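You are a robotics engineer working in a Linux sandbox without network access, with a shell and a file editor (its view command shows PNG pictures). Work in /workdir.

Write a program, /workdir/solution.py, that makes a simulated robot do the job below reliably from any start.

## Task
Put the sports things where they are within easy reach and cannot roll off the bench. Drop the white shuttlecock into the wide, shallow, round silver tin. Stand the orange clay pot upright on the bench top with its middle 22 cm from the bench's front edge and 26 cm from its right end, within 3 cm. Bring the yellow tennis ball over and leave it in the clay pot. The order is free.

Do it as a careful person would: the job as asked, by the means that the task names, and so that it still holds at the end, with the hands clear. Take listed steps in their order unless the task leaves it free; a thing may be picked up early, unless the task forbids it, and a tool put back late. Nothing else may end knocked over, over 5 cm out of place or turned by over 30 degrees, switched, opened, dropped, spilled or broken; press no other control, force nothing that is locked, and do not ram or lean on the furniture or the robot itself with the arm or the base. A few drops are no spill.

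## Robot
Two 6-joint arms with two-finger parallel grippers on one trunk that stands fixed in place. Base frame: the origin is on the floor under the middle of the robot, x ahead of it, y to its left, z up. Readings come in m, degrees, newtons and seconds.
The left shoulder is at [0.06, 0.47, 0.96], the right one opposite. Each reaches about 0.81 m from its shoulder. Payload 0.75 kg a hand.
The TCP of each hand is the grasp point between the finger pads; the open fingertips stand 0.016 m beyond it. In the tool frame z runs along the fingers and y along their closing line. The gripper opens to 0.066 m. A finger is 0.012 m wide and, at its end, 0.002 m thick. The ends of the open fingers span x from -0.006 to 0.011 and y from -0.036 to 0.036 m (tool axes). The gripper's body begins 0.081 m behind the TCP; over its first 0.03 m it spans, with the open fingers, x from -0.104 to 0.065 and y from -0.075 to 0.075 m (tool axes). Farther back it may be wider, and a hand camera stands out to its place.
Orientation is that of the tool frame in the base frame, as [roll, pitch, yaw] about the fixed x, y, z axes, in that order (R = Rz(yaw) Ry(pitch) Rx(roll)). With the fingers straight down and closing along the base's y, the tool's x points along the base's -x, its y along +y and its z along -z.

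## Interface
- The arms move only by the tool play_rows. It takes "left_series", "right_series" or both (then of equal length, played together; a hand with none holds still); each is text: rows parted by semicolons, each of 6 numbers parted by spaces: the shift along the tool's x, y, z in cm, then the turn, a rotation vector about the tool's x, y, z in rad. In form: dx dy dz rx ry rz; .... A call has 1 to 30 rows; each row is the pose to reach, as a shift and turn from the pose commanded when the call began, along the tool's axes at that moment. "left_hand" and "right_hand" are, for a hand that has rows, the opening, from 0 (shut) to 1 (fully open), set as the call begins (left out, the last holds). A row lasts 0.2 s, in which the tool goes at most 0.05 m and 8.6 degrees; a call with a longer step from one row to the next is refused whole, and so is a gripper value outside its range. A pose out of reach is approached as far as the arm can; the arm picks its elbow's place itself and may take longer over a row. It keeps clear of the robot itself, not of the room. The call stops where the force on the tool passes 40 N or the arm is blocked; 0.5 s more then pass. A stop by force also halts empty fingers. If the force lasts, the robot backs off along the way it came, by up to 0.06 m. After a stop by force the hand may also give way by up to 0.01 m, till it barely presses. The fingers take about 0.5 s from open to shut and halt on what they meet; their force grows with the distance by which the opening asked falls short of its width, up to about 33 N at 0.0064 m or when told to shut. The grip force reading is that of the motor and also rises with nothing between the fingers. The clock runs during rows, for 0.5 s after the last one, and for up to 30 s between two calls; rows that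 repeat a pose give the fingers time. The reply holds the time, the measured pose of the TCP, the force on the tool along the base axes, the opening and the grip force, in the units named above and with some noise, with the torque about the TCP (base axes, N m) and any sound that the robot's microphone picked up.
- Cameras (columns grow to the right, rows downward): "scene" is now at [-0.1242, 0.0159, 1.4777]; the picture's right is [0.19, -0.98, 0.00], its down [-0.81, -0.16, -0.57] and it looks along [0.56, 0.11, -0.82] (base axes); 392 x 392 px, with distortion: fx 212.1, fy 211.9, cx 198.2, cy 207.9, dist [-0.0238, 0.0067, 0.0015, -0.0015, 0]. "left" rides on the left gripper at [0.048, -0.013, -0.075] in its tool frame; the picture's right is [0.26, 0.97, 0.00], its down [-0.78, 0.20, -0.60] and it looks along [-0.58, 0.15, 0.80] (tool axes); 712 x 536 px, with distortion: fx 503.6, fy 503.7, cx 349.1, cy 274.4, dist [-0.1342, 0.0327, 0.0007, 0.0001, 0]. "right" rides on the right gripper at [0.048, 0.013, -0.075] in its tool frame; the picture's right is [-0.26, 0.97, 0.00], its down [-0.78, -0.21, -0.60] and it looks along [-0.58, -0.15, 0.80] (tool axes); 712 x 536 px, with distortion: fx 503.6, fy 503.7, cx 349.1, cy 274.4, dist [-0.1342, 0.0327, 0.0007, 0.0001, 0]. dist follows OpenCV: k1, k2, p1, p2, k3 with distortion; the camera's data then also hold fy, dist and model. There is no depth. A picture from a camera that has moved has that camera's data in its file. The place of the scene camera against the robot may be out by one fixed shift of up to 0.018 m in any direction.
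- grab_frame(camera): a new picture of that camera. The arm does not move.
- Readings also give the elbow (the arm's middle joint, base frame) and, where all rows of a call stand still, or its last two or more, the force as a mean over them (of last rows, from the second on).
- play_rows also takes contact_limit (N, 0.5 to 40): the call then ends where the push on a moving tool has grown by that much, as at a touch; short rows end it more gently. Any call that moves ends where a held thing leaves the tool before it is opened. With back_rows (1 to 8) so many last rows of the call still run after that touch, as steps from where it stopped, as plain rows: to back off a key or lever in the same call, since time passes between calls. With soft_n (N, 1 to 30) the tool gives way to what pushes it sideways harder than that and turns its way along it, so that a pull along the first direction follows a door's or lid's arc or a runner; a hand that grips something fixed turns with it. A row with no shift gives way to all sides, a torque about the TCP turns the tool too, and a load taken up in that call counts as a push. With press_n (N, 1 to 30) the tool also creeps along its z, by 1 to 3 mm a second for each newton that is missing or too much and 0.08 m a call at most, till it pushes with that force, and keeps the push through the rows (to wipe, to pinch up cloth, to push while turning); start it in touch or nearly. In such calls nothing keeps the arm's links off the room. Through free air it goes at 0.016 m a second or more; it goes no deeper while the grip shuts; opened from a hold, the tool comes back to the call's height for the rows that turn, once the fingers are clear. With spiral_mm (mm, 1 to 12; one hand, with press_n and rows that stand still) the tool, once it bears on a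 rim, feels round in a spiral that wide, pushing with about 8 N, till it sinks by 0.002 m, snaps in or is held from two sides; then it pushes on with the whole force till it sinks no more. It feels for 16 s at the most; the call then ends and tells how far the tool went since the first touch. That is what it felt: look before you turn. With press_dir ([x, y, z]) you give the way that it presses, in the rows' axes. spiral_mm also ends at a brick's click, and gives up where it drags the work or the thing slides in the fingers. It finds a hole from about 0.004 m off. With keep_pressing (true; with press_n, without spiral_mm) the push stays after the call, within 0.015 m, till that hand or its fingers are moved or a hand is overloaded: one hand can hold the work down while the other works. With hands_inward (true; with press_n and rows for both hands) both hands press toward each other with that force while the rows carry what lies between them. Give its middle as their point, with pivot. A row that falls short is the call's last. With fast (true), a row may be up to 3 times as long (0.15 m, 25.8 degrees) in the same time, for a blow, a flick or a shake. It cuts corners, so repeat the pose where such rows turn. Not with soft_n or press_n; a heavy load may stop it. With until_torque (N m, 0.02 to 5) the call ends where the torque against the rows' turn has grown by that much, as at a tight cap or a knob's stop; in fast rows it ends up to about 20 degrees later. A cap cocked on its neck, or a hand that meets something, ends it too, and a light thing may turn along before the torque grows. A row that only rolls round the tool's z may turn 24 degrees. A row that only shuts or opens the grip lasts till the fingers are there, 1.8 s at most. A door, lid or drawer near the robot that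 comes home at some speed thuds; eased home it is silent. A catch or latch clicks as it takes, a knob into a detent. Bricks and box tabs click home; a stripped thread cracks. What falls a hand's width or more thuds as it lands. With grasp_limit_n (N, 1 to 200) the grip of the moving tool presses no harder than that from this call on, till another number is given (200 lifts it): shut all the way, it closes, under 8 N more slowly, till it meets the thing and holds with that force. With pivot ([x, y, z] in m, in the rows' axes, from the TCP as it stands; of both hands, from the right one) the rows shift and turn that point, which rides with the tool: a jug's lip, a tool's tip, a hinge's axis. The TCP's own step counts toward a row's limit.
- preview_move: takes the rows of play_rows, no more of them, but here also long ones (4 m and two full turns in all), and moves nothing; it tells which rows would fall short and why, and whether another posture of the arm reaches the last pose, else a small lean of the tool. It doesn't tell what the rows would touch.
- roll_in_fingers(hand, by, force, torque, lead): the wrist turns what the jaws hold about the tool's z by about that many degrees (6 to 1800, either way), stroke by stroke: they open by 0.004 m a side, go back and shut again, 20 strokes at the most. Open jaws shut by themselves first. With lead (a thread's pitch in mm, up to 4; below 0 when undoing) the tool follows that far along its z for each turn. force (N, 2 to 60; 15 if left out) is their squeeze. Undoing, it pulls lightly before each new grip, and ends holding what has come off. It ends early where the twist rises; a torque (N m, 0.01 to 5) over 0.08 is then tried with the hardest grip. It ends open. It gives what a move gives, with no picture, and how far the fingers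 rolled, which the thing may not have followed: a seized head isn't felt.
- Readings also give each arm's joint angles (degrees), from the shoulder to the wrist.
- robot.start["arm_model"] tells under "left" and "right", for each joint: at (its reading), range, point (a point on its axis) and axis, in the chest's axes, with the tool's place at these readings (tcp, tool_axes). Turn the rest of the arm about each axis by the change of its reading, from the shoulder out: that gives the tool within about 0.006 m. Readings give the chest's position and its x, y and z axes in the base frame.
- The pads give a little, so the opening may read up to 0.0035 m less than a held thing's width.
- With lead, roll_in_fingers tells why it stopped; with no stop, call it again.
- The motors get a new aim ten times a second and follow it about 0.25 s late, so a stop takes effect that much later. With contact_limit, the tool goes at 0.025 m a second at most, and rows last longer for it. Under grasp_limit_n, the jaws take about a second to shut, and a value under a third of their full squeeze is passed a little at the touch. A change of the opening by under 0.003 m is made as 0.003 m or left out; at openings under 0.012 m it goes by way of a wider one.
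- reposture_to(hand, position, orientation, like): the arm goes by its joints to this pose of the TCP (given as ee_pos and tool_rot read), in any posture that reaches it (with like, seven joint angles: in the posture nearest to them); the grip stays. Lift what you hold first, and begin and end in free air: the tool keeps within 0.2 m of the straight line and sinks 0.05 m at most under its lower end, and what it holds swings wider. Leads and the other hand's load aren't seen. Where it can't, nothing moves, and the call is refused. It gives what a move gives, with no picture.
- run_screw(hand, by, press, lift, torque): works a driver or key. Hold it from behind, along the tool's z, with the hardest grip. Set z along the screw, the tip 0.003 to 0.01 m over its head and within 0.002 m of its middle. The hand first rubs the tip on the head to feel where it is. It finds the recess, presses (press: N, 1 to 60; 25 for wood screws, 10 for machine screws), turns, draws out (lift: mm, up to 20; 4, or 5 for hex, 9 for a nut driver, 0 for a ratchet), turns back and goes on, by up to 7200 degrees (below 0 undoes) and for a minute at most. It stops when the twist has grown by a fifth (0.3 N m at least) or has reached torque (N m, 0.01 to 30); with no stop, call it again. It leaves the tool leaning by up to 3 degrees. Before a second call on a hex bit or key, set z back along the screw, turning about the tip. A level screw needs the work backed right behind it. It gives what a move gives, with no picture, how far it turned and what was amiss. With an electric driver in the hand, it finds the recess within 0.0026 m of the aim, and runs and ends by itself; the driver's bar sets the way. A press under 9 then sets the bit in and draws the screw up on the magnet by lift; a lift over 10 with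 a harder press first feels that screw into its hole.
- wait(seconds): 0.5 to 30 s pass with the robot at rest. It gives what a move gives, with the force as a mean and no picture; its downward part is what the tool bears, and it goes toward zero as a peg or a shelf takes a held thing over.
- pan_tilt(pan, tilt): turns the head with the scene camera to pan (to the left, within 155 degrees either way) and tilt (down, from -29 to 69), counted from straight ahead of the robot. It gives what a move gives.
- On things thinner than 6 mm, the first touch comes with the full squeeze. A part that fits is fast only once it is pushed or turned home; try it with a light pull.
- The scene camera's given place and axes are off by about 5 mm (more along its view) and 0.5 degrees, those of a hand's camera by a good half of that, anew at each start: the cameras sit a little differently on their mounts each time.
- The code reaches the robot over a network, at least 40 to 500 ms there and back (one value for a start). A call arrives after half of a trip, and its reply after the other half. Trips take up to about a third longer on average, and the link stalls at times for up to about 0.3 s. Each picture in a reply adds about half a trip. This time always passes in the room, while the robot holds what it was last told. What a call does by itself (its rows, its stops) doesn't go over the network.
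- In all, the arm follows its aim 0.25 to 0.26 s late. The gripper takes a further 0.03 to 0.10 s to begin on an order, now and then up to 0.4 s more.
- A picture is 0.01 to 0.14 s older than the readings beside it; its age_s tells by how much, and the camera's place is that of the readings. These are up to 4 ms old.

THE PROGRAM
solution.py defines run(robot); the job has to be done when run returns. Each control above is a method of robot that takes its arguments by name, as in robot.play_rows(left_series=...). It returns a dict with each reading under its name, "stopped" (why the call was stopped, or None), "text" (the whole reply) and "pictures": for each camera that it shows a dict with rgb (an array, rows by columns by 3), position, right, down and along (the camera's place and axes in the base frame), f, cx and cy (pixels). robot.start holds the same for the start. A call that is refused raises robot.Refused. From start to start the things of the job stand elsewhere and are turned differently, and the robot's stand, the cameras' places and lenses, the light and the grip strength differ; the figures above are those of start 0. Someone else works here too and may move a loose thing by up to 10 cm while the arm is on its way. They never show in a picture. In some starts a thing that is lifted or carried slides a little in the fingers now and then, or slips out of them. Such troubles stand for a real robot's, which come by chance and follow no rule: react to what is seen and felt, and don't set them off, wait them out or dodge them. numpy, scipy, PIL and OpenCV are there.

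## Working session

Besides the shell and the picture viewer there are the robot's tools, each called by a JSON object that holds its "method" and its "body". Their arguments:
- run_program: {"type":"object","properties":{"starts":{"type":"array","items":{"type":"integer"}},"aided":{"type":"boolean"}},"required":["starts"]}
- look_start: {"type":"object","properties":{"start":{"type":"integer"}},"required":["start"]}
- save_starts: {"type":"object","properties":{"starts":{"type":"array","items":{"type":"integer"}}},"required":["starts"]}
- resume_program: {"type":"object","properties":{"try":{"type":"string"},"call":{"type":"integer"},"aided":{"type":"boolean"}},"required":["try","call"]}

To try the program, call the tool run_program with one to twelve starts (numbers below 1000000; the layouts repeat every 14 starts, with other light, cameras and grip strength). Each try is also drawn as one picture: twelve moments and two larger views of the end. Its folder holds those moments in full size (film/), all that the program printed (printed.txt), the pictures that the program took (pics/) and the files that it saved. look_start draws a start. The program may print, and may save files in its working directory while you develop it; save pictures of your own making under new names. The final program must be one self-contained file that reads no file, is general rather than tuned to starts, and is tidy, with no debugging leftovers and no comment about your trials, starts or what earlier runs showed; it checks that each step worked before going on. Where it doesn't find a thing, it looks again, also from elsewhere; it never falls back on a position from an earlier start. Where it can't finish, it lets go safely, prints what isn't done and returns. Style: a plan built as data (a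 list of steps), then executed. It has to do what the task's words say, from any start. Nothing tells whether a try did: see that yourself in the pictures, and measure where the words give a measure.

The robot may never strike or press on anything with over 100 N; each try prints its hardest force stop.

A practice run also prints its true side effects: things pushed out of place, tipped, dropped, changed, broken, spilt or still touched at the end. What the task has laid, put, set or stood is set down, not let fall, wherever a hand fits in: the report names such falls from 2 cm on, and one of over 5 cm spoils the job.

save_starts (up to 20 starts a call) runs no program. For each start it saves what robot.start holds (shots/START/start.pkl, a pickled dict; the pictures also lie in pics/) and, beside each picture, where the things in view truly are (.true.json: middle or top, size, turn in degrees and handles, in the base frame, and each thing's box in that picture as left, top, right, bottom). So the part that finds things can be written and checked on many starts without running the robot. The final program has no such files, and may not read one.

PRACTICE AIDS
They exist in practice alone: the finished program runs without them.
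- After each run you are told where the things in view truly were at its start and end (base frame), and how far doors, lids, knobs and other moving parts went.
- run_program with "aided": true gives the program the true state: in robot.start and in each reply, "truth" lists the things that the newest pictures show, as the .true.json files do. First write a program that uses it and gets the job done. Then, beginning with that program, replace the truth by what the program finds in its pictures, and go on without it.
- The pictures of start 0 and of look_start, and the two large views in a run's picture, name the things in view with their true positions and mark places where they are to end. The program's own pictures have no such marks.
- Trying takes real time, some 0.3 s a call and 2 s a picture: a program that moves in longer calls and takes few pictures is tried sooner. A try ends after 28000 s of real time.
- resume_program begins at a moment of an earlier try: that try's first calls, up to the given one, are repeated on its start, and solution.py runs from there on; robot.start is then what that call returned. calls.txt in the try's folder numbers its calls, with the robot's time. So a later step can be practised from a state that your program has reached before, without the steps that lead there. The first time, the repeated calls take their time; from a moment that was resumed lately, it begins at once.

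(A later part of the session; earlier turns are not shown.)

{"method": "run_program", "body": {"starts": [1002,1003,1004,1005,1006,1007,1008,1009,1010,1011,1012,1013], "aided": true}}

```text
start 1002: the program ran to its end; ended at 179 s after 101 calls; force stops 0; side effects: none; picture: runs/010_start1002/film.png
truly, at the start (base frame, m): shuttlecock middle [0.26, 0.186, 0.902], turned 55.0 degrees; chain bath tin middle [0.543, 0.17, 0.89], turned 96.0 degrees; clay pot middle [0.46, -0.238, 0.907], turned 91.0 degrees; parts bench top top [0.43, 0.35, 0.86], turned -90.0 degrees; tennis ball middle [0.411, 0.147, 0.893], turned 85.0 degrees; oil measuring jug middle [0.519, -0.02, 0.925], turned -90.0 degrees; shop rag middle [0.47, 0.351, 0.861], its own corners [[0.339, 0.385, 0.861], [0.34, 0.383, 0.863], [0.575, 0.43, 0.863], [0.575, 0.432, 0.861]], 52% lying open; wax tin middle [0.29, 0.49, 0.873], turned -90.0 degrees
truly, at the end (base frame, m): shuttlecock middle [0.549, 0.173, 0.906], turned 79.0 degrees; chain bath tin middle [0.543, 0.17, 0.89], turned 96.0 degrees; clay pot middle [0.418, -0.085, 0.907], turned 102.0 degrees; parts bench top top [0.43, 0.35, 0.86], turned -90.0 degrees; tennis ball middle [0.419, -0.086, 0.898], turned 61.0 degrees; empty soda can middle [0.31, 0.7, 0.921], turned -90.0 degrees; wax tin middle [0.29, 0.49, 0.873], turned -90.0 degrees; wax pad middle [0.288, 0.625, 0.874]; shop rag middle [0.47, 0.351, 0.861], its own corners [[0.339, 0.385, 0.861], [0.34, 0.383, 0.863], [0.575, 0.43, 0.863], [0.575, 0.432, 0.861]], 52% lying open
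truly, parts that move: angles drawer slides from 0 (shut) to 408 (open) mm: 0 at the start, 0 to 0 on the way, 0 at the end; M12 x 16 drawer slides from 0 (shut) to 115 (open) mm: 0 at the start, 0 to 0 on the way, 0 at the end; 32 mm bearing drawer slides from 0 (shut) to 115 (open) mm: 0 at the start, 0 to 0 on the way, 0 at the end; M12 x 20 drawer slides from 0 (shut) to 115 (open) mm: 0 at the start, 0 to 0 on the way, 0 at the end; M10 x 16 drawer slides from 0 (shut) to 115 (open) mm: 0 at the start, 0 to 0 on the way, 0 at the end; M16 washer drawer slides from 0 (shut) to 115 (open) mm: 0 at the start, 0 to 0 on the way, 0 at the end; 28 mm bearing drawer slides from 0 (shut) to 115 (open) mm: 0 at the start, 0 to 0 on the way, 0 at the end; M14 washer drawer slides from 0 (shut) to 115 (open) mm: 0 at the start, 0 to 0 on the way, 0 at the end
All done.

start 1003: the program ran to its end; ended at 199 s after 121 calls; force stops 0; side effects: none; picture: runs/010_start1003/film.png
truly, at the start (base frame, m): shuttlecock middle [0.417, 0.211, 0.902], turned 47.0 degrees; chain bath tin middle [0.555, 0.165, 0.89], turned -3.0 degrees; clay pot middle [0.615, -0.215, 0.907], turned -49.0 degrees; parts bench top top [0.43, 0.35, 0.86], turned -90.0 degrees; tennis ball middle [0.395, 0.102, 0.893], turned 1.0 degrees; oil measuring jug middle [0.54, 0.003, 0.925], turned -90.0 degrees; shop rag middle [0.47, 0.351, 0.861], its own corners [[0.339, 0.385, 0.861], [0.34, 0.383, 0.863], [0.575, 0.43, 0.863], [0.575, 0.432, 0.861]], 52% lying open
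truly, at the end (base frame, m): shuttlecock middle [0.558, 0.165, 0.906], turned 53.0 degrees; chain bath tin middle [0.555, 0.165, 0.89], turned -3.0 degrees; clay pot middle [0.408, -0.092, 0.907], turned -27.0 degrees; parts bench top top [0.43, 0.35, 0.86], turned -90.0 degrees; tennis ball middle [0.407, -0.093, 0.898], turned -18.0 degrees; wax tin middle [0.29, 0.49, 0.873], turned -90.0 degrees; shop rag middle [0.47, 0.351, 0.861], its own corners [[0.339, 0.385, 0.861], [0.34, 0.383, 0.863], [0.575, 0.43, 0.863], [0.575, 0.432, 0.861]], 52% lying open; drill press chuck guard middle [0.395, -0.807, 1.208], turned to 0.0 degrees (shut 0.0, open 100.0)
truly, parts that move: knobs drawer slides from 0 (shut) to 408 (open) mm: 0 at the start, 0 to 0 on the way, 0 at the end; angles drawer slides from 0 (shut) to 408 (open) mm: 0 at the start, 0 to 0 on the way, 0 at the end; M12 x 16 drawer slides from 0 (shut) to 115 (open) mm: 0 at the start, 0 to 0 on the way, 0 at the end; M12 x 20 drawer slides from 0 (shut) to 115 (open) mm: 0 at the start, 0 to 0 on the way, 0 at the end; 32 mm bearing drawer slides from 0 (shut) to 115 (open) mm: 0 at the start, 0 to 0 on the way, 0 at the end; M10 x 16 drawer slides from 0 (shut) to 115 (open) mm: 0 at the start, 0 to 0 on the way, 0 at the end; M10 x 20 drawer slides from 0 (shut) to 115 (open) mm: 0 at the start, 0 to 0 on the way, 0 at the end; M12 x 25 drawer slides from 0 (shut) to 115 (open) mm: 0 at the start, 0 to 0 on the way, 0 at the end
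All done.

start 1004: the program ran to its end; ended at 260 s after 138 calls; force stops 0; side effects: none; picture: runs/010_start1004/film.png
truly, at the start (base frame, m): shuttlecock middle [0.296, 0.258, 0.902], turned -150.0 degrees; chain bath tin middle [0.549, 0.19, 0.89], turned -90.0 degrees; clay pot middle [0.618, -0.191, 0.907], turned 166.0 degrees; parts bench top top [0.43, 0.4, 0.86], turned -90.0 degrees; tennis ball middle [0.358, 0.117, 0.893], turned 141.0 degrees; oil measuring jug middle [0.569, 0.03, 0.925], turned -90.0 degrees; shop rag middle [0.47, 0.401, 0.861], its own corners [[0.339, 0.435, 0.861], [0.34, 0.433, 0.863], [0.575, 0.48, 0.863], [0.575, 0.482, 0.861]], 52% lying open
truly, at the end (base frame, m): shuttlecock middle [0.545, 0.205, 0.882], turned 25.0 degrees; chain bath tin middle [0.542, 0.203, 0.89], turned -94.0 degrees; clay pot middle [0.404, -0.034, 0.907], turned -179.0 degrees; parts bench top top [0.43, 0.4, 0.86], turned -90.0 degrees; tennis ball middle [0.404, -0.032, 0.898], turned 174.0 degrees; wax tin middle [0.29, 0.54, 0.873], turned -90.0 degrees; drill press chuck guard middle [0.395, -0.757, 1.208], turned to 0.0 degrees (shut 0.0, open 100.0); shop rag middle [0.47, 0.401, 0.861], its own corners [[0.339, 0.435, 0.861], [0.34, 0.433, 0.863], [0.575, 0.48, 0.863], [0.575, 0.482, 0.861]], 52% lying open; drill press chuck middle [0.46, -0.75, 1.135], turned to 0.0 degrees (shut 0.0, open 360.0); drill press switch middle [0.378, -0.75, 1.355], turned to -0.0 degrees (shut 0.0, open 50.0); drill press quill middle [0.46, -0.75, 1.265], slid to -0.0 (shut 0.0, open 0.08)
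truly, parts that move: angles drawer slides from 0 (shut) to 408 (open) mm: 0 at the start, 0 to 0 on the way, 0 at the end; M12 x 16 drawer slides from 0 (shut) to 115 (open) mm: 0 at the start, 0 to 0 on the way, 0 at the end; M12 x 20 drawer slides from 0 (shut) to 115 (open) mm: 0 at the start, 0 to 0 on the way, 0 at the end; M10 x 16 drawer slides from 0 (shut) to 115 (open) mm: 0 at the start, 0 to 0 on the way, 0 at the end; M10 x 20 drawer slides from 0 (shut) to 115 (open) mm: 0 at the start, 0 to 0 on the way, 0 at the end; M12 x 25 drawer slides from 0 (shut) to 115 (open) mm: 0 at the start, 0 to 0 on the way, 0 at the end; M10 x 25 drawer slides from 0 (shut) to 115 (open) mm: 0 at the start, 0 to 0 on the way, 0 at the end; M8 x 20 drawer slides from 0 (shut) to 115 (open) mm: 0 at the start, 0 to 0 on the way, 0 at the end
Setback: the shuttlecock slipped out of the fingers
All done.

start 1005: the program ran to its end; ended at 238 s after 116 calls; force stops 0; side effects: none; picture: runs/010_start1005/film.png
truly, at the start (base frame, m): shuttlecock middle [0.393, 0.105, 0.902], turned 149.0 degrees; chain bath tin middle [0.52, 0.116, 0.89], turned -90.0 degrees; clay pot middle [0.617, -0.253, 0.907], turned -50.0 degrees; parts bench top top [0.43, 0.3, 0.86], turned -90.0 degrees; tennis ball middle [0.422, -0.007, 0.893], turned -91.0 degrees; oil measuring jug middle [0.54, -0.044, 0.925], turned -90.0 degrees; shop rag middle [0.47, 0.301, 0.861], its own corners [[0.339, 0.335, 0.861], [0.34, 0.333, 0.863], [0.575, 0.38, 0.863], [0.575, 0.382, 0.861]], 52% lying open
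truly, at the end (base frame, m): shuttlecock middle [0.503, 0.112, 0.906], turned 99.0 degrees; chain bath tin middle [0.52, 0.116, 0.89], turned -90.0 degrees; clay pot middle [0.408, -0.143, 0.907], turned 12.0 degrees; parts bench top top [0.43, 0.3, 0.86], turned -90.0 degrees; tennis ball middle [0.407, -0.145, 0.898], turned -39.0 degrees; empty soda can middle [0.31, 0.65, 0.921], turned -90.0 degrees; wax pad middle [0.288, 0.575, 0.874]; wax tin middle [0.29, 0.44, 0.873], turned -90.0 degrees; empty soda can middle [0.31, 0.75, 0.921], turned -90.0 degrees
truly, parts that move: angles drawer slides from 0 (shut) to 408 (open) mm: 0 at the start, 0 to 0 on the way, 0 at the end; M12 x 16 drawer slides from 0 (shut) to 115 (open) mm: 0 at the start, 0 to 0 on the way, 0 at the end; M12 x 20 drawer slides from 0 (shut) to 115 (open) mm: 0 at the start, 0 to 0 on the way, 0 at the end; M12 x 25 drawer slides from 0 (shut) to 115 (open) mm: 0 at the start, 0 to 0 on the way, 0 at the end; M10 x 20 drawer slides from 0 (shut) to 115 (open) mm: 0 at the start, 0 to 0 on the way, 0 at the end; M10 x 16 drawer slides from 0 (shut) to 115 (open) mm: 0 at the start, 0 to 0 on the way, 0 at the end; M10 x 25 drawer slides from 0 (shut) to 115 (open) mm: 0 at the start, 0 to 0 on the way, 0 at the end; 32 mm bearing drawer slides from 0 (shut) to 115 (open) mm: 0 at the start, 0 to 0 on the way, 0 at the end
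Setback: the shuttlecock slipped out of the fingers
Setback: the clay pot is not where the hand came to take it
Setback: the clay pot slipped out of the fingers
All done.

start 1006: the program ran to its end; ended at 227 s after 133 calls; force stops 0; side effects: none; picture: runs/010_start1006/film.png
truly, at the start (base frame, m): shuttlecock middle [0.386, 0.212, 0.902], turned -28.0 degrees; chain bath tin middle [0.557, 0.206, 0.89], turned 0.0 degrees; clay pot middle [0.511, -0.175, 0.907], turned -91.0 degrees; parts bench top top [0.43, 0.4, 0.86], turned -90.0 degrees; tennis ball middle [0.28, 0.105, 0.893], turned -20.0 degrees; oil measuring jug middle [0.54, 0.064, 0.925], turned -90.0 degrees
truly, at the end (base frame, m): shuttlecock middle [0.557, 0.205, 0.906], turned -10.0 degrees; chain bath tin middle [0.557, 0.206, 0.89], turned 0.0 degrees; clay pot middle [0.409, -0.04, 0.907], turned -72.0 degrees; parts bench top top [0.43, 0.4, 0.86], turned -90.0 degrees; tennis ball middle [0.41, -0.041, 0.898], turned -30.0 degrees; wax tin middle [0.29, 0.54, 0.873], turned -90.0 degrees; wax pad middle [0.288, 0.675, 0.874]; empty soda can middle [0.31, 0.75, 0.921], turned -90.0 degrees; shop rag middle [0.47, 0.401, 0.861], its own corners [[0.339, 0.435, 0.861], [0.34, 0.433, 0.863], [0.575, 0.48, 0.863], [0.575, 0.482, 0.861]], 52% lying open
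truly, parts that move: angles drawer slides from 0 (shut) to 408 (open) mm: 0 at the start, 0 to 0 on the way, 0 at the end; M12 x 16 drawer slides from 0 (shut) to 115 (open) mm: 0 at the start, 0 to 0 on the way, 0 at the end; M12 x 20 drawer slides from 0 (shut) to 115 (open) mm: 0 at the start, 0 to 0 on the way, 0 at the end; M10 x 16 drawer slides from 0 (shut) to 115 (open) mm: 0 at the start, 0 to 0 on the way, 0 at the end; M10 x 20 drawer slides from 0 (shut) to 115 (open) mm: 0 at the start, 0 to 0 on the way, 0 at the end; M12 x 25 drawer slides from 0 (shut) to 115 (open) mm: 0 at the start, 0 to 0 on the way, 0 at the end; M10 x 25 drawer slides from 0 (shut) to 115 (open) mm: 0 at the start, 0 to 0 on the way, 0 at the end; M8 x 20 drawer slides from 0 (shut) to 115 (open) mm: 0 at the start, 0 to 0 on the way, 0 at the end
Setback: the clay pot is not where the hand came to take it
Setback: the clay pot slipped out of the fingers
All done.

start 1007: the program ran to its end; ended at 175 s after 102 calls; force stops 0; side effects: none; picture: runs/010_start1007/film.png
truly, at the start (base frame, m): shuttlecock middle [0.335, 0.114, 0.902], turned -49.0 degrees; chain bath tin middle [0.483, 0.182, 0.89], turned 91.0 degrees; clay pot middle [0.609, -0.183, 0.907], turned 142.0 degrees; parts bench top top [0.43, 0.35, 0.86], turned -90.0 degrees; tennis ball middle [0.462, 0.048, 0.893], turned 43.0 degrees; oil measuring jug middle [0.566, -0.02, 0.925], turned -90.0 degrees; shop rag middle [0.47, 0.351, 0.861], its own corners [[0.339, 0.385, 0.861], [0.34, 0.383, 0.863], [0.575, 0.43, 0.863], [0.575, 0.432, 0.861]], 52% lying open
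truly, at the end (base frame, m): shuttlecock middle [0.486, 0.183, 0.906], turned -36.0 degrees; chain bath tin middle [0.483, 0.182, 0.89], turned 91.0 degrees; clay pot middle [0.411, -0.093, 0.907], turned 156.0 degrees; parts bench top top [0.43, 0.35, 0.86], turned -90.0 degrees; tennis ball middle [0.409, -0.094, 0.898], turned 59.0 degrees; empty soda can middle [0.31, 0.7, 0.921], turned -90.0 degrees; wax tin middle [0.29, 0.49, 0.873], turned -90.0 degrees; wax pad middle [0.288, 0.625, 0.874]; empty soda can middle [0.31, 0.8, 0.921], turned -90.0 degrees; shop rag middle [0.47, 0.351, 0.861], its own corners [[0.339, 0.385, 0.861], [0.34, 0.383, 0.863], [0.575, 0.43, 0.863], [0.575, 0.432, 0.861]], 52% lying open
truly, parts that move: drill press chuck guard turns from 0 (shut) to 100 (open) degrees: 0 at the start, 0 to 0 on the way, 0 at the end; angles drawer slides from 0 (shut) to 408 (open) mm: 0 at the start, 0 to 0 on the way, 0 at the end; M12 x 20 drawer slides from 0 (shut) to 115 (open) mm: 0 at the start, 0 to 0 on the way, 0 at the end; M12 x 16 drawer slides from 0 (shut) to 115 (open) mm: 0 at the start, 0 to 0 on the way, 0 at the end; M10 x 20 drawer slides from 0 (shut) to 115 (open) mm: 0 at the start, 0 to 0 on the way, 0 at the end; M10 x 16 drawer slides from 0 (shut) to 115 (open) mm: 0 at the start, 0 to 0 on the way, 0 at the end; M12 x 25 drawer slides from 0 (shut) to 115 (open) mm: 0 at the start, 0 to 0 on the way, 0 at the end; M10 x 25 drawer slides from 0 (shut) to 115 (open) mm: 0 at the start, 0 to 0 on the way, 0 at the end
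All done.

start 1008: the program ran to its end; ended at 190 s after 105 calls; force stops 0; side effects: none; picture: runs/010_start1008/film.png
truly, at the start (base frame, m): shuttlecock middle [0.287, 0.352, 0.902], turned -88.0 degrees; chain bath tin middle [0.461, 0.232, 0.89], turned -81.0 degrees; clay pot middle [0.567, -0.125, 0.907], turned -60.0 degrees; parts bench top top [0.43, 0.4, 0.86], turned -90.0 degrees; tennis ball middle [0.374, 0.1, 0.893], turned 85.0 degrees; drill press chuck middle [0.46, -0.75, 1.135], turned to 0.0 degrees (shut 0.0, open 360.0); oil measuring jug middle [0.54, 0.062, 0.925], turned -90.0 degrees; shop rag middle [0.47, 0.401, 0.861], its own corners [[0.339, 0.435, 0.861], [0.34, 0.433, 0.863], [0.575, 0.48, 0.863], [0.575, 0.482, 0.861]], 52% lying open; wax tin middle [0.29, 0.54, 0.873], turned -90.0 degrees
truly, at the end (base frame, m): shuttlecock middle [0.46, 0.233, 0.906], turned -94.0 degrees; chain bath tin middle [0.461, 0.232, 0.89], turned -80.0 degrees; clay pot middle [0.412, -0.038, 0.907], turned -49.0 degrees; parts bench top top [0.43, 0.4, 0.86], turned -90.0 degrees; tennis ball middle [0.413, -0.039, 0.898], turned 110.0 degrees; wax tin middle [0.29, 0.54, 0.873], turned -90.0 degrees; wax pad middle [0.288, 0.675, 0.874]; empty soda can middle [0.31, 0.75, 0.921], turned -90.0 degrees; drill press chuck guard middle [0.395, -0.757, 1.208], turned to 0.0 degrees (shut 0.0, open 100.0); shop rag middle [0.47, 0.401, 0.861], its own corners [[0.339, 0.435, 0.861], [0.34, 0.433, 0.863], [0.575, 0.48, 0.863], [0.575, 0.482, 0.861]], 52% lying open; drill press chuck middle [0.46, -0.75, 1.135], turned to 0.0 degrees (shut 0.0, open 360.0)
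truly, parts that move: drill press chuck turns from 0 (shut) to 360 (open) degrees: 0 at the start, 0 to 0 on the way, 0 at the end; knobs drawer slides from 0 (shut) to 408 (open) mm: 0 at the start, 0 to 0 on the way, 0 at the end; angles drawer slides from 0 (shut) to 408 (open) mm: 0 at the start, 0 to 0 on the way, 0 at the end; M12 x 16 drawer slides from 0 (shut) to 115 (open) mm: 0 at the start, 0 to 0 on the way, 0 at the end; M10 x 16 drawer slides from 0 (shut) to 115 (open) mm: 0 at the start, 0 to 0 on the way, 0 at the end; M12 x 20 drawer slides from 0 (shut) to 115 (open) mm: 0 at the start, 0 to 0 on the way, 0 at the end; 32 mm bearing drawer slides from 0 (shut) to 115 (open) mm: 0 at the start, 0 to 0 on the way, 0 at the end; M10 x 20 drawer slides from 0 (shut) to 115 (open) mm: 0 at the start, 0 to 0 on the way, 0 at the end
All done.

start 1009: the program ran to its end; ended at 222 s after 109 calls; force stops 0; side effects: none; picture: runs/010_start1009/film.png
truly, at the start (base frame, m): shuttlecock middle [0.303, 0.165, 0.902], turned -111.0 degrees; chain bath tin middle [0.523, 0.162, 0.89], turned 124.0 degrees; clay pot middle [0.56, -0.148, 0.907], turned 0.0 degrees; parts bench top top [0.43, 0.35, 0.86], turned -90.0 degrees; tennis ball middle [0.303, -0.002, 0.893], turned -6.0 degrees; oil measuring jug middle [0.523, -0.02, 0.925], turned -90.0 degrees; shop rag middle [0.47, 0.351, 0.861], its own corners [[0.339, 0.385, 0.861], [0.34, 0.383, 0.863], [0.575, 0.43, 0.863], [0.575, 0.432, 0.861]], 52% lying open
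truly, at the end (base frame, m): shuttlecock middle [0.53, 0.161, 0.906], turned -96.0 degrees; chain bath tin middle [0.523, 0.162, 0.89], turned 124.0 degrees; clay pot middle [0.414, -0.084, 0.907], turned 8.0 degrees; parts bench top top [0.43, 0.35, 0.86], turned -90.0 degrees; tennis ball middle [0.414, -0.083, 0.898], turned 30.0 degrees; empty soda can middle [0.31, 0.7, 0.921], turned -90.0 degrees; wax tin middle [0.29, 0.49, 0.873], turned -90.0 degrees; wax pad middle [0.288, 0.625, 0.874]; shop rag middle [0.47, 0.351, 0.861], its own corners [[0.339, 0.385, 0.861], [0.34, 0.383, 0.863], [0.575, 0.43, 0.863], [0.575, 0.432, 0.861]], 52% lying open
truly, parts that move: angles drawer slides from 0 (shut) to 408 (open) mm: 0 at the start, 0 to 0 on the way, 0 at the end; M12 x 16 drawer slides from 0 (shut) to 115 (open) mm: 0 at the start, 0 to 0 on the way, 0 at the end; M12 x 20 drawer slides from 0 (shut) to 115 (open) mm: 0 at the start, 0 to 0 on the way, 0 at the end; M10 x 16 drawer slides from 0 (shut) to 115 (open) mm: 0 at the start, 0 to 0 on the way, 0 at the end; M10 x 20 drawer slides from 0 (shut) to 115 (open) mm: 0 at the start, 0 to 0 on the way, 0 at the end; M12 x 25 drawer slides from 0 (shut) to 115 (open) mm: 0 at the start, 0 to 0 on the way, 0 at the end; M10 x 25 drawer slides from 0 (shut) to 115 (open) mm: 0 at the start, 0 to 0 on the way, 0 at the end; M8 x 16 drawer slides from 0 (shut) to 115 (open) mm: 0 at the start, 0 to 0 on the way, 0 at the end
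All done.

start 1010: the program ran to its end; ended at 301 s after 139 calls; force stops 0; side effects: none; picture: runs/010_start1010/film.png
truly, at the start (base frame, m): shuttlecock middle [0.421, 0.158, 0.902], turned -71.0 degrees; chain bath tin middle [0.549, 0.13, 0.89], turned 88.0 degrees; clay pot middle [0.553, -0.257, 0.907], turned 172.0 degrees; parts bench top top [0.43, 0.3, 0.86], turned -90.0 degrees; tennis ball middle [0.341, 0.056, 0.893], turned -94.0 degrees; oil measuring jug middle [0.54, -0.049, 0.925], turned -90.0 degrees; shop rag middle [0.47, 0.301, 0.861], its own corners [[0.339, 0.335, 0.861], [0.34, 0.333, 0.863], [0.575, 0.38, 0.863], [0.575, 0.382, 0.861]], 52% lying open; wax tin middle [0.29, 0.44, 0.873], turned -90.0 degrees; angles drawer middle [0.416, -0.07, 0.723], slid to 0.0 (shut 0.0, open 0.408)
truly, at the end (base frame, m): shuttlecock middle [0.556, 0.136, 0.906], turned -32.0 degrees; chain bath tin middle [0.549, 0.13, 0.89], turned 88.0 degrees; clay pot middle [0.412, -0.142, 0.907], turned -173.0 degrees; parts bench top top [0.43, 0.3, 0.86], turned -90.0 degrees; tennis ball middle [0.413, -0.141, 0.898], turned 87.0 degrees; empty soda can middle [0.31, 0.65, 0.921], turned -90.0 degrees; wax pad middle [0.288, 0.575, 0.874]; wax tin middle [0.29, 0.44, 0.873], turned -90.0 degrees; empty soda can middle [0.31, 0.75, 0.921], turned -90.0 degrees
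truly, parts that move: angles drawer slides from 0 (shut) to 408 (open) mm: 0 at the start, 0 to 0 on the way, 0 at the end; knobs drawer slides from 0 (shut) to 408 (open) mm: 0 at the start, 0 to 0 on the way, 0 at the end; M12 x 16 drawer slides from 0 (shut) to 115 (open) mm: 0 at the start, 0 to 0 on the way, 0 at the end; M12 x 20 drawer slides from 0 (shut) to 115 (open) mm: 0 at the start, 0 to 0 on the way, 0 at the end; 32 mm bearing drawer slides from 0 (shut) to 115 (open) mm: 0 at the start, 0 to 0 on the way, 0 at the end; M10 x 16 drawer slides from 0 (shut) to 115 (open) mm: 0 at the start, 0 to 0 on the way, 0 at the end; M16 washer drawer slides from 0 (shut) to 115 (open) mm: 0 at the start, 0 to 0 on the way, 0 at the end; 28 mm bearing drawer slides from 0 (shut) to 115 (open) mm: 0 at the start, 0 to 0 on the way, 0 at the end
Setback: the shuttlecock is not where the hand came to take it
Setback: the left hand was stopped: stopped in row 1 (left hand): the held thing left the tool; the commanded pose is now the measured one
Setback: the shuttlecock slipped out of the fingers
All done.

start 1011: the program ran to its end; ended at 211 s after 98 calls; force stops 0; side effects: none; picture: runs/010_start1011/film.png
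truly, at the start (base frame, m): shuttlecock middle [0.317, 0.15, 0.902], turned 18.0 degrees; chain bath tin middle [0.537, 0.112, 0.89], turned -119.0 degrees; clay pot middle [0.491, -0.316, 0.907], turned -93.0 degrees; parts bench top top [0.43, 0.3, 0.86], turned -90.0 degrees; tennis ball middle [0.374, 0.007, 0.893], turned 20.0 degrees; oil measuring jug middle [0.54, -0.042, 0.925], turned -90.0 degrees; shop rag middle [0.47, 0.301, 0.861], its own corners [[0.339, 0.335, 0.861], [0.34, 0.333, 0.863], [0.575, 0.38, 0.863], [0.575, 0.382, 0.861]], 52% lying open; wax tin middle [0.29, 0.44, 0.873], turned -90.0 degrees
truly, at the end (base frame, m): shuttlecock middle [0.54, 0.113, 0.906], turned 32.0 degrees; chain bath tin middle [0.537, 0.112, 0.89], turned -119.0 degrees; clay pot middle [0.403, -0.143, 0.907], turned -57.0 degrees; parts bench top top [0.43, 0.3, 0.86], turned -90.0 degrees; tennis ball middle [0.401, -0.142, 0.898], turned 5.0 degrees; empty soda can middle [0.31, 0.65, 0.921], turned -90.0 degrees; wax pad middle [0.288, 0.575, 0.874]; wax tin middle [0.29, 0.44, 0.873], turned -90.0 degrees; empty soda can middle [0.31, 0.75, 0.921], turned -90.0 degrees
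truly, parts that move: angles drawer slides from 0 (shut) to 408 (open) mm: 0 at the start, 0 to 0 on the way, 0 at the end; M12 x 16 drawer slides from 0 (shut) to 115 (open) mm: 0 at the start, 0 to 0 on the way, 0 at the end; M12 x 20 drawer slides from 0 (shut) to 115 (open) mm: 0 at the start, 0 to 0 on the way, 0 at the end; M10 x 16 drawer slides from 0 (shut) to 115 (open) mm: 0 at the start, 0 to 0 on the way, 0 at the end; M10 x 20 drawer slides from 0 (shut) to 115 (open) mm: 0 at the start, 0 to 0 on the way, 0 at the end; 32 mm bearing drawer slides from 0 (shut) to 115 (open) mm: 0 at the start, 0 to 0 on the way, 0 at the end; M12 x 25 drawer slides from 0 (shut) to 115 (open) mm: 0 at the start, 0 to 0 on the way, 0 at the end; M10 x 25 drawer slides from 0 (shut) to 115 (open) mm: 0 at the start, 0 to 0 on the way, 0 at the end
All done.

start 1012: the program ran to its end; ended at 177 s after 102 calls; force stops 0; side effects: none; picture: runs/010_start1012/film.png
truly, at the start (base frame, m): shuttlecock middle [0.377, 0.187, 0.902], turned 55.0 degrees; chain bath tin middle [0.519, 0.241, 0.89], turned 175.0 degrees; clay pot middle [0.533, -0.141, 0.907], turned -77.0 degrees; parts bench top top [0.43, 0.4, 0.86], turned -90.0 degrees; tennis ball middle [0.348, 0.079, 0.893], turned 89.0 degrees; oil measuring jug middle [0.57, 0.03, 0.925], turned -90.0 degrees; shop rag middle [0.47, 0.401, 0.861], its own corners [[0.339, 0.435, 0.861], [0.34, 0.433, 0.863], [0.575, 0.48, 0.863], [0.575, 0.482, 0.861]], 52% lying open; wax tin middle [0.29, 0.54, 0.873], turned -90.0 degrees
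truly, at the end (base frame, m): shuttlecock middle [0.524, 0.239, 0.906], turned 72.0 degrees; chain bath tin middle [0.519, 0.241, 0.89], turned 175.0 degrees; clay pot middle [0.409, -0.044, 0.907], turned -54.0 degrees; parts bench top top [0.43, 0.4, 0.86], turned -90.0 degrees; tennis ball middle [0.408, -0.045, 0.898], turned 108.0 degrees; wax tin middle [0.29, 0.54, 0.873], turned -90.0 degrees; wax pad middle [0.288, 0.675, 0.874]; empty soda can middle [0.31, 0.75, 0.921], turned -90.0 degrees; empty soda can middle [0.31, 0.85, 0.921], turned -90.0 degrees; drill press chuck guard middle [0.395, -0.757, 1.208], turned to 0.0 degrees (shut 0.0, open 100.0); shop rag middle [0.47, 0.401, 0.861], its own corners [[0.339, 0.435, 0.861], [0.34, 0.433, 0.863], [0.575, 0.48, 0.863], [0.575, 0.482, 0.861]], 52% lying open; drill press chuck middle [0.46, -0.75, 1.135], turned to 0.0 degrees (shut 0.0, open 360.0)
truly, parts that move: drill press chuck turns from 0 (shut) to 360 (open) degrees: 0 at the start, 0 to 0 on the way, 0 at the end; angles drawer slides from 0 (shut) to 408 (open) mm: 0 at the start, 0 to 0 on the way, 0 at the end; M12 x 20 drawer slides from 0 (shut) to 115 (open) mm: 0 at the start, 0 to 0 on the way, 0 at the end; M12 x 16 drawer slides from 0 (shut) to 115 (open) mm: 0 at the start, 0 to 0 on the way, 0 at the end; M12 x 25 drawer slides from 0 (shut) to 115 (open) mm: 0 at the start, 0 to 0 on the way, 0 at the end; M10 x 20 drawer slides from 0 (shut) to 115 (open) mm: 0 at the start, 0 to 0 on the way, 0 at the end; M10 x 16 drawer slides from 0 (shut) to 115 (open) mm: 0 at the start, 0 to 0 on the way, 0 at the end; M10 x 25 drawer slides from 0 (shut) to 115 (open) mm: 0 at the start, 0 to 0 on the way, 0 at the end
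All done.

start 1013: the program ran to its end; ended at 194 s after 105 calls; force stops 0; side effects: none; picture: runs/010_start1013/film.png
truly, at the start (base frame, m): shuttlecock middle [0.385, 0.114, 0.902], turned 49.0 degrees; chain bath tin middle [0.52, 0.127, 0.89], turned -90.0 degrees; clay pot middle [0.599, -0.262, 0.907], turned -78.0 degrees; parts bench top top [0.43, 0.3, 0.86], turned -90.0 degrees; tennis ball middle [0.39, 0.002, 0.893], turned -24.0 degrees; oil measuring jug middle [0.54, -0.033, 0.925], turned -90.0 degrees; shop rag middle [0.47, 0.301, 0.861], its own corners [[0.339, 0.335, 0.861], [0.34, 0.333, 0.863], [0.575, 0.38, 0.863], [0.575, 0.382, 0.861]], 52% lying open; wax tin middle [0.29, 0.44, 0.873], turned -90.0 degrees
truly, at the end (base frame, m): shuttlecock middle [0.523, 0.127, 0.906], turned 61.0 degrees; chain bath tin middle [0.52, 0.127, 0.89], turned -90.0 degrees; clay pot middle [0.415, -0.133, 0.907], turned -63.0 degrees; parts bench top top [0.43, 0.3, 0.86], turned -90.0 degrees; tennis ball middle [0.415, -0.132, 0.898], turned 22.0 degrees; empty soda can middle [0.31, 0.65, 0.921], turned -90.0 degrees; wax pad middle [0.288, 0.575, 0.874]; wax tin middle [0.29, 0.44, 0.873], turned -90.0 degrees; empty soda can middle [0.31, 0.75, 0.921], turned -90.0 degrees
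truly, parts that move: angles drawer slides from 0 (shut) to 408 (open) mm: 0 at the start, 0 to 0 on the way, 0 at the end; M12 x 16 drawer slides from 0 (shut) to 115 (open) mm: 0 at the start, 0 to 0 on the way, 0 at the end; M12 x 20 drawer slides from 0 (shut) to 115 (open) mm: 0 at the start, 0 to 0 on the way, 0 at the end; M10 x 16 drawer slides from 0 (shut) to 115 (open) mm: 0 at the start, 0 to 0 on the way, 0 at the end; M10 x 20 drawer slides from 0 (shut) to 115 (open) mm: 0 at the start, 0 to 0 on the way, 0 at the end; M12 x 25 drawer slides from 0 (shut) to 115 (open) mm: 0 at the start, 0 to 0 on the way, 0 at the end; M10 x 25 drawer slides from 0 (shut) to 115 (open) mm: 0 at the start, 0 to 0 on the way, 0 at the end; 32 mm bearing drawer slides from 0 (shut) to 115 (open) mm: 0 at the start, 0 to 0 on the way, 0 at the end
Setback: the clay pot is not where the hand came to take it
All done.
```

```bash
cd /workdir && cat dev/ctx.sh; for s in 1004 1005 1006 1010; do echo "=== $s"; grep -n -B14 -A6 "PRINT Setback" runs/010_start$s/trace.txt | cut -c1-200; done
```

```text
#!/bin/bash
# usage: ctx.sh rundir [before]
for d in "$@"; do echo "=== $d"; grep -v "LYING" runs/$d/trace.txt | grep -B${B:-9} "^PRINT Set" | cut -c1-150; done
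=== 1004
48-  #15 t40 l n6 d [-49.4  19.8  27.7] p [ 510.4  202.6 1026.6] F [-5.7, 3.5, -4.2] w 0.0 18.0 s505 stopped in row 4 (left hand): the held thing left the tool; the commanded pose is now the measured 
49-t: 40.1
50-left_ee_pos: [0.5104, 0.2026, 1.0266]
51-left_tool_rot: [180.0, 24.9, 148.3]
52-left_ft_force: [-5.7, 3.5, -4.2]
53-left_torque: [-0.12, -0.25, 0.0]
54-left_gripper_width: 0.0
55-left_gripper_force: 18.0
56-left_joint angles: [30.5, 16.2, 0.0, 78.3, 0.7, 60.6, -1.5]
57-left_elbow: [0.181, 0.399, 1.231]
58-right_ee_pos: [0.2204, -0.4021, 1.1472]
59-right_tool_rot: [179.4, -0.2, -179.9]
60-right_ft_force: [0.4, -1.6, 0.4
61-      TRUTH shuttlecock [0.305, 0.168, 0.878] tilt 105
62:PRINT Setback: the shuttlecock slipped out of the fingers
63-> let_go tilt 25
64-  #16 t42 l n6 d [0. 0. 0.] p [ 511.2  202.3 1027. ] F [0.1, 0.2, 0.0] w 0.0659 0.1 s505 
65-  #17 t45 l n10 d [ -8.7   0.  -39. ] p [ 505.2  205.8 1051.4] F [-0.1, -0.5, -8.0] w 0.0659 0.1 s516 
66-  #18 t47 l n5 d [ -4.3   0.2 -14.1] p [ 503.4  206.5 1064.4] F [0.5, -1.2, -8.9] w 0.0659 0.0 s518 
67-  #19 t49 l n6 d [ -1.6   0.4 -61.9] p [ 482.4  220.5 1124.4] F [4.7, -1.9, -4.4] w 0.0659 0.0 s531 
68-  #20 t50 l n6 d [0. 0. 0.] p [ 482.2  220.5 1125.3] F [4.7, -4.0, -3.1] w 0.0659 0.1 s531 
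=== 1005
45-  #13 t41 l n2 d [ 0.1  2.1 -1.4] p [ 514.2  123.8 1025. ] F [4.7, -3.7, 3.9] w 0.0087 0.1 s528 stopped in row 2 (left hand): the held thing left the tool; the commanded pose is now the measured on
46-t: 41.4
47-left_ee_pos: [0.5142, 0.1238, 1.025]
48-left_tool_rot: [-179.8, 29.9, 142.4]
49-left_ft_force: [4.7, -3.7, 3.9]
50-left_torque: [0.17, 0.33, -0.02]
51-left_gripper_width: 0.0087
52-left_gripper_force: 0.1
53-left_joint angles: [37.2, 23.0, 0.0, 69.9, 0.5, 57.3, -0.7]
54-left_elbow: [0.197, 0.366, 1.213]
55-right_ee_pos: [0.2188, -0.4005, 1.1473]
56-right_tool_rot: [179.7, -0.1, 179.8]
57-right_ft_force: [-0.8, -2.0, 0.
58-      TRUTH shuttlecock [0.503, 0.112, 0.906] tilt 0
59:PRINT Setback: the shuttlecock slipped out of the fingers
60-> let_go tilt 30
61-  #14 t44 l n6 d [0. 0. 0.] p [ 513.7  123.3 1024.8] F [1.1, -1.5, 0.2] w 0.0661 0.1 s528 
62-  #15 t47 l n10 d [-10.3  -0.2 -38.6] p [ 506.4  129.5 1044.1] F [-0.3, 0.4, -8.4] w 0.0661 0.1 s535 
63-  #16 t49 l n6 d [ -8.4  -0.4 -17.4] p [ 506.3  130.6 1065.5] F [2.2, 0.4, -8.2] w 0.0661 0.1 s539 
64-  #17 t51 l n6 d [ -0.2  -0.9 -58.9] p [ 483.6  146.6 1117.1] F [1.2, 0.0, -9.1] w 0.0661 0.2 s545 
65-  #18 t53 l n6 d [0. 0. 0.] p [ 483.4  146.8 1118.7] F [1.5, -1.1, -7.1] w 0.0661 0.1 s545 
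--
81-> attempt clay pot onto its mark
82-> pick_up
83-> approach
84-  #20 t64 r n12 d [-239.    81.9  102.3] p [ 456.2 -319.8 1041.2] F [-12.3, -2.9, -4.0] w 0.0661 0.1 s414 
85-  PIC 5 right
86-    search clay pot [ 634.  -243.9] 0.58
87-    fit clay pot   sup 1.00 view 0.93 at [ 604.7 -252.1  915.8] chg [-17.3   3.7   8.3] lean [ 1.6 -3.8] err [-12.3   0.9   8.8]
88-    fit clay pot   sup 1.00 view 0.92 at [ 604.8 -252.1  916. ] chg [-29.2  -8.2   8.5] lean [ 1.6 -3.8] err [-12.2   0.9   9. ]
89-    choice right tilt 30 yaw 21 1
90-  #21 t68 r n12 d [-106.2   59.7   90.4] p [ 563.1 -216.4 1016.1] F [-17.1, -10.6, -5.9] w 0.0661 0.0 s518 
91-      TRUTH clay pot [0.572, -0.3, 0.908] tilt 0
92-      TRUTH clay pot [0.57, -0.302, 0.907] tilt 0
93-  PIC 6 right
94-    fit clay pot   sup 0.00 view 0.47 at [ 604.7 -252.1  915.8] chg [0. 0. 0.] lean [0. 0.] err [34.7 49.9  8.8]
95:PRINT Setback: the clay pot is not where the hand came to take it
96-> survey
97-  #22 t73 r n17 d [ 267.   -52.  -308.8] p [ 224.4 -397.6 1147.6] F [6.5, 5.3, 4.7] w 0.0661 0.1 s426 
98-  PIC 7 scene
99-    search jug [572.1 -39.5] 0.56
100-    fit jug   sup 0.99 view 1.00 at [564.8 -41.3 925. ] chg [-7.2 -1.8  0. ] lean [0. 0.] err [24.8  2.7  0. ]
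101-    search tin's mouth [536.1 120.5] 0.71
--
144-  #36 t108 r n5 d [ 0.2 52.9 -3.4] p [ 446.2 -183.9 1000.6] F [-2.5, -1.0, -1.0] w 0.0 25.7 s487 stopped in row 4 (right hand): the held thing left the tool; the commanded pose is now the measured
145-t: 108.1
146-left_ee_pos: [0.2125, 0.5531, 1.1499]
147-left_tool_rot: [-177.5, 2.0, -179.8]
148-left_ft_force: [0.6, 0.5, 0.1]
149-left_torque: [-0.02, -0.03, -0.04]
150-left_gripper_width: 0.0661
151-left_gripper_force: 0.1
152-left_joint angles: [-32.2, -32.2, 0.0, 101.9, 3.3, 109.9, -31.0]
153-left_elbow: [-0.033, 0.412, 1.246]
154-right_ee_pos: [0.4462, -0.1839, 1.0006]
155-right_tool_rot: [-179.6, 15.5, -137.6]
156-right_ft_force: [-2.
157-      TRUTH clay pot [0.434, -0.171, 0.907] tilt 0
158:PRINT Setback: the clay pot slipped out of the fingers
159-> let_go tilt 16
160-  #37 t110 r n6 d [0. 0. 0.] p [ 447.2 -184.9 1000.5] F [-6.0, -4.0, -3.7] w 0.0658 0.1 s487 
161-  #38 t113 r n10 d [ -5.4  -0.2 -39.6] p [ 444.2 -186.8 1025.9] F [0.4, 0.0, -8.7] w 0.0658 0.0 s502 
162-  #39 t115 r n5 d [ -1.6  -0.5 -14.3] p [ 442.2 -188.5 1042.4] F [7.5, 5.5, -3.0] w 0.0658 0.0 s504 
163-  #40 t117 r n6 d [ -0.8  -0.5 -57.8] p [ 431.7 -199.  1096.4] F [1.1, 1.5, -8.0] w 0.0658 0.0 s523 
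164-  #41 t119 r n6 d [0. 0. 0.] p [ 431.7 -199.1 1097.6] F [2.8, 2.7, -6.4] w 0.0658 0.0 s523 
=== 1006
87-    mark [420.8 -49. ] bias [-8.7  6.  -0. ]
88-> attempt clay pot onto its mark
89-> pick_up
90-> approach
91-  #29 t70 r n12 d [-195.2  157.7  105.8] p [ 412.8 -245.5 1044. ] F [-13.5, -8.5, -5.4] w 0.0659 0.0 s445 
92-  PIC 6 right
93-    search clay pot [ 512.5 -181.7] 0.71
94-    fit clay pot   sup 0.91 view 1.00 at [ 513.6 -184.6  907.6] chg [-2.8 -6.8  0.1] lean [1.2 0.8] err [ 2.6 -9.6  0.6]
95-    fit clay pot   sup 0.91 view 1.00 at [ 513.8 -184.5  907.5] chg [ 1.3 -2.8  0. ] lean [1.2 0.9] err [ 2.8 -9.5  0.5]
96-    choice right tilt 20 yaw 33 -1
97-  #30 t73 r n10 d [-85.7 -52.3  66.7] p [ 527.2 -231.3 1010. ] F [-16.8, -7.2, -5.4] w 0.0659 0.0 s515 
98-      TRUTH clay pot [0.459, -0.195, 0.907] tilt 0
99-  PIC 7 right
100-    fit clay pot   sup 0.00 view 0.27 at [ 513.8 -184.5  907.5] chg [0. 0. 0.] lean [0. 0.] err [54.8 10.5  0.5]
101:PRINT Setback: the clay pot is not where the hand came to take it
102-> survey
103-  #31 t77 r n16 d [ 281.1   26.4 -250.5] p [ 224.4 -397.9 1147.8] F [8.3, 4.4, 8.7] w 0.0659 0.1 s426 
104-  PIC 8 scene
105-    search jug [566.6  59.3] 0.61
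106-    fit jug   sup 1.00 view 1.00 at [559.7  59.8 925. ] chg [-6.9  0.5  0. ] lean [0. 0.] err [19.7 -4.2  0. ]
107-    search tin's mouth [566.6 199.3] 0.65
--
146-  #43 t103 r n6 d [-18.8  56.4   7.8] p [ 475.8 -178.3 1012.2] F [-2.9, -0.6, -0.4] w 0.0 24.5 s492 stopped in row 6 (right hand): the held thing left the tool; the commanded pose is now the measu
147-t: 103.2
148-left_ee_pos: [0.2159, 0.5548, 1.1505]
149-left_tool_rot: [-177.9, 2.0, 179.9]
150-left_ft_force: [2.4, 0.9, 3.7]
151-left_torque: [-0.22, 0.29, -0.02]
152-left_gripper_width: 0.0659
153-left_gripper_force: 0.1
154-left_joint angles: [-31.7, -31.6, 0.0, 101.5, 3.0, 109.5, -30.9]
155-left_elbow: [-0.031, 0.4139, 1.247]
156-right_ee_pos: [0.4758, -0.1783, 1.0122]
157-right_tool_rot: [-179.6, 22.7, -140.0]
158-right_ft_force: [-2.9
159-      TRUTH clay pot [0.499, -0.21, 0.907] tilt 0
160:PRINT Setback: the clay pot slipped out of the fingers
161-> let_go tilt 23
162-  #44 t105 r n6 d [0. 0. 0.] p [ 476.3 -178.7 1011.8] F [-1.0, -0.6, -1.3] w 0.0655 0.2 s491 
163-  #45 t108 r n10 d [ -7.9  -0.2 -39.2] p [ 469.6 -182.9 1036.1] F [-0.8, -0.2, -8.8] w 0.0655 0.0 s503 
164-  #46 t110 r n5 d [ -5.3  -1.  -13.9] p [ 470.5 -183.8 1051.3] F [3.3, 1.3, -4.7] w 0.0655 0.1 s506 
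165-  #47 t111 r n6 d [ -0.7   0.3 -60.2] p [ 452.4 -197.4 1107.6] F [-0.5, -0.8, -9.8] w 0.0655 0.1 s518 
166-  #48 t113 r n6 d [0. 0. 0.] p [ 452.4 -197.3 1108.7] F [0.1, -0.1, -7.1] w 0.0655 0.1 s519 
=== 1010
18-> attempt shuttlecock into the tin
19-> pick_up
20-> approach
21-  #4 t16 l n13 d [ -77.6 -272.9  118.5] p [ 295.8  277.9 1039.3] F [-0.2, -0.3, 8.7] w 0.066 0.0 s324 
22-  PIC 1 left
23-    search shuttlecock [406.4 167.2] 0.68
24-    fit shuttlecock   sup 0.93 view 1.00 at [410.4 169.2 901.9] chg [-12.    2.   -0.1] lean [-0.7  0.8] err [-10.6  11.2  -0.1]
25-    fit shuttlecock   sup 0.93 view 1.00 at [410.1 169.4 901.9] chg [ 3.7  2.2 -0.1] lean [-0.7  0.8] err [-10.9  11.4  -0.1]
26-    choice left tilt 30 yaw -40 0
27-  #5 t20 l n12 d [-81.  -11.  121.5] p [387.  189.5 966.1] F [-9.8, 9.7, -1.4] w 0.066 0.1 s379 
28-      TRUTH shuttlecock [0.338, 0.128, 0.902] tilt 0
29-  #6 t22 l n2 d [-8.1 -0.5 -5.4] p [390.9 185.2 974.9] F [-8.2, 7.9, -2.5] w 0.066 0.1 s386 
30-  PIC 2 left
31-    fit shuttlecock   sup 0.00 view 0.54 at [410.4 169.2 901.9] chg [0. 0. 0.] lean [0. 0.] err [72.4 41.2 -0.1]
32:PRINT Setback: the shuttlecock is not where the hand came to take it
33-> let_go tilt 30
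34-  #7 t24 l n6 d [0. 0. 0.] p [391.6 184.8 975.4] F [-6.9, 7.3, -3.2] w 0.066 0.1 s386 
35-  #8 t27 l n10 d [-10.4  -0.1 -38.6] p [384.9 190.2 999.8] F [-0.1, 0.4, -11.1] w 0.066 0.0 s397 
36-  #9 t29 l n5 d [ -5.2   0.2 -13.4] p [ 383.3  191.8 1014.4] F [2.8, -1.5, -5.9] w 0.066 0.1 s398 
37-  #10 t31 l n6 d [ -1.7  -0.1 -60.1] p [ 361.   209.9 1066.6] F [1.8, -0.2, -9.9] w 0.066 0.1 s408 
38-  #11 t33 l n6 d [0. 0. 0.] p [ 361.   209.7 1067.8] F [2.5, -0.6, -8.6] w 0.066 0.1 s408 
--
69-  #17 t57 l n6 d [0. 0. 0.] p [336.6 140.8 940.1] F [2.0, -2.0, 1.1] w 0.0 0.0 s365 stopped in row 1 (left hand): the held thing left the tool; the commanded pose is now the measured one
70-t: 57.4
71-left_ee_pos: [0.3366, 0.1408, 0.9401]
72-left_tool_rot: [179.5, 30.7, 114.5]
73-left_ft_force: [2.0, -2.0, 1.1]
74-left_mean force: [-6.12, 7.12, 0.06]
75-left_torque: [0.26, 0.23, -0.11]
76-left_gripper_width: 0.0
77-left_gripper_force: 0.0
78-left_joint angles: [45.5, 2.0, 0.0, 117.1, 17.7, 32.9, -32.4]
79-left_elbow: [0.109, 0.42, 1.258]
80-right_ee_pos: [0.2194, -0.4003, 1.1495]
81-right_tool_rot: [179.4, -0.1, 179
82-      TRUTH shuttlecock [0.345, 0.114, 0.902] tilt 0
83:PRINT Setback: the left hand was stopped: stopped in row 1 (left hand): the held thing left the tool; the commanded pose is now the measured one
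84-> let_go tilt 31
85-  #18 t60 l n6 d [0. 0. 0.] p [335.4 141.5 940. ] F [-2.8, 2.6, -2.2] w 0.066 0.1 s365 
86-  #19 t63 l n10 d [-10.5   0.1 -38.6] p [329.4 152.3 966.7] F [-0.6, 0.1, -9.4] w 0.066 0.1 s372 
87-  #20 t64 l n4 d [-7.4  0.8 -9.5] p [331.4 151.3 978.9] F [0.0, 1.4, -9.6] w 0.066 0.1 s375 
88-  #21 t66 l n6 d [ -1.3  -0.4 -60.4] p [ 318.1  177.1 1032.1] F [-0.9, -1.6, -9.1] w 0.066 0.0 s382 
89-  #22 t68 l n6 d [0. 0. 0.] p [ 318.3  177.  1033.2] F [1.0, -2.1, -8.8] w 0.066 0.2 s382 
--
123-left_ee_pos: [0.3441, 0.1273, 0.9426]
124-left_tool_rot: [-178.6, 29.3, 85.1]
125-left_ft_force: [2.3, -1.2, 1.4]
126-left_torque: [0.19, 0.2, -0.19]
127-left_gripper_width: 0.0
128-left_gripper_force: 0.0
129-left_joint angles: [39.6, 10.7, 0.0, 104.3, 31.4, 53.0, -72.4]
130-left_elbow: [0.148, 0.3969, 1.244]
131-right_ee_pos: [0.2195, -0.4003, 1.1492]
132-right_tool_rot: [179.3, 0.1, 180.0]
133-right_ft_force: [0.8, 0.6, 0.0]
134-
135-      TRUTH shuttlecock [0.343, 0.101, 0.902] tilt 0
136-      TRUTH tennis ball [0.344, -0.006, 0.893] tilt 103
137:PRINT Setback: the shuttlecock slipped out of the fingers
138-> let_go tilt 29
139-  #30 t100 l n6 d [0. 0. 0.] p [344.4 127.4 942.3] F [5.0, -2.4, 2.1] w 0.0656 0.0 s416 
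140-  #31 t102 l n10 d [-10.1  -0.4 -38.7] p [343.2 137.9 968.5] F [-2.1, -0.7, -10.0] w 0.0656 0.3 s426 
141-  #32 t104 l n4 d [ -6.2   1.9 -11. ] p [344.8 137.8 980.6] F [2.3, -1.9, -7.7] w 0.0656 0.1 s427 
142-  #33 t106 l n6 d [ -1.9   0.9 -60.9] p [ 349.4  165.8 1033.9] F [-0.4, -0.4, -9.7] w 0.0656 0.1 s442 
143-  #34 t108 l n6 d [0. 0. 0.] p [ 349.8  165.8 1035. ] F [-1.0, -1.2, -9.6] w 0.0656 0.1 s442 
```

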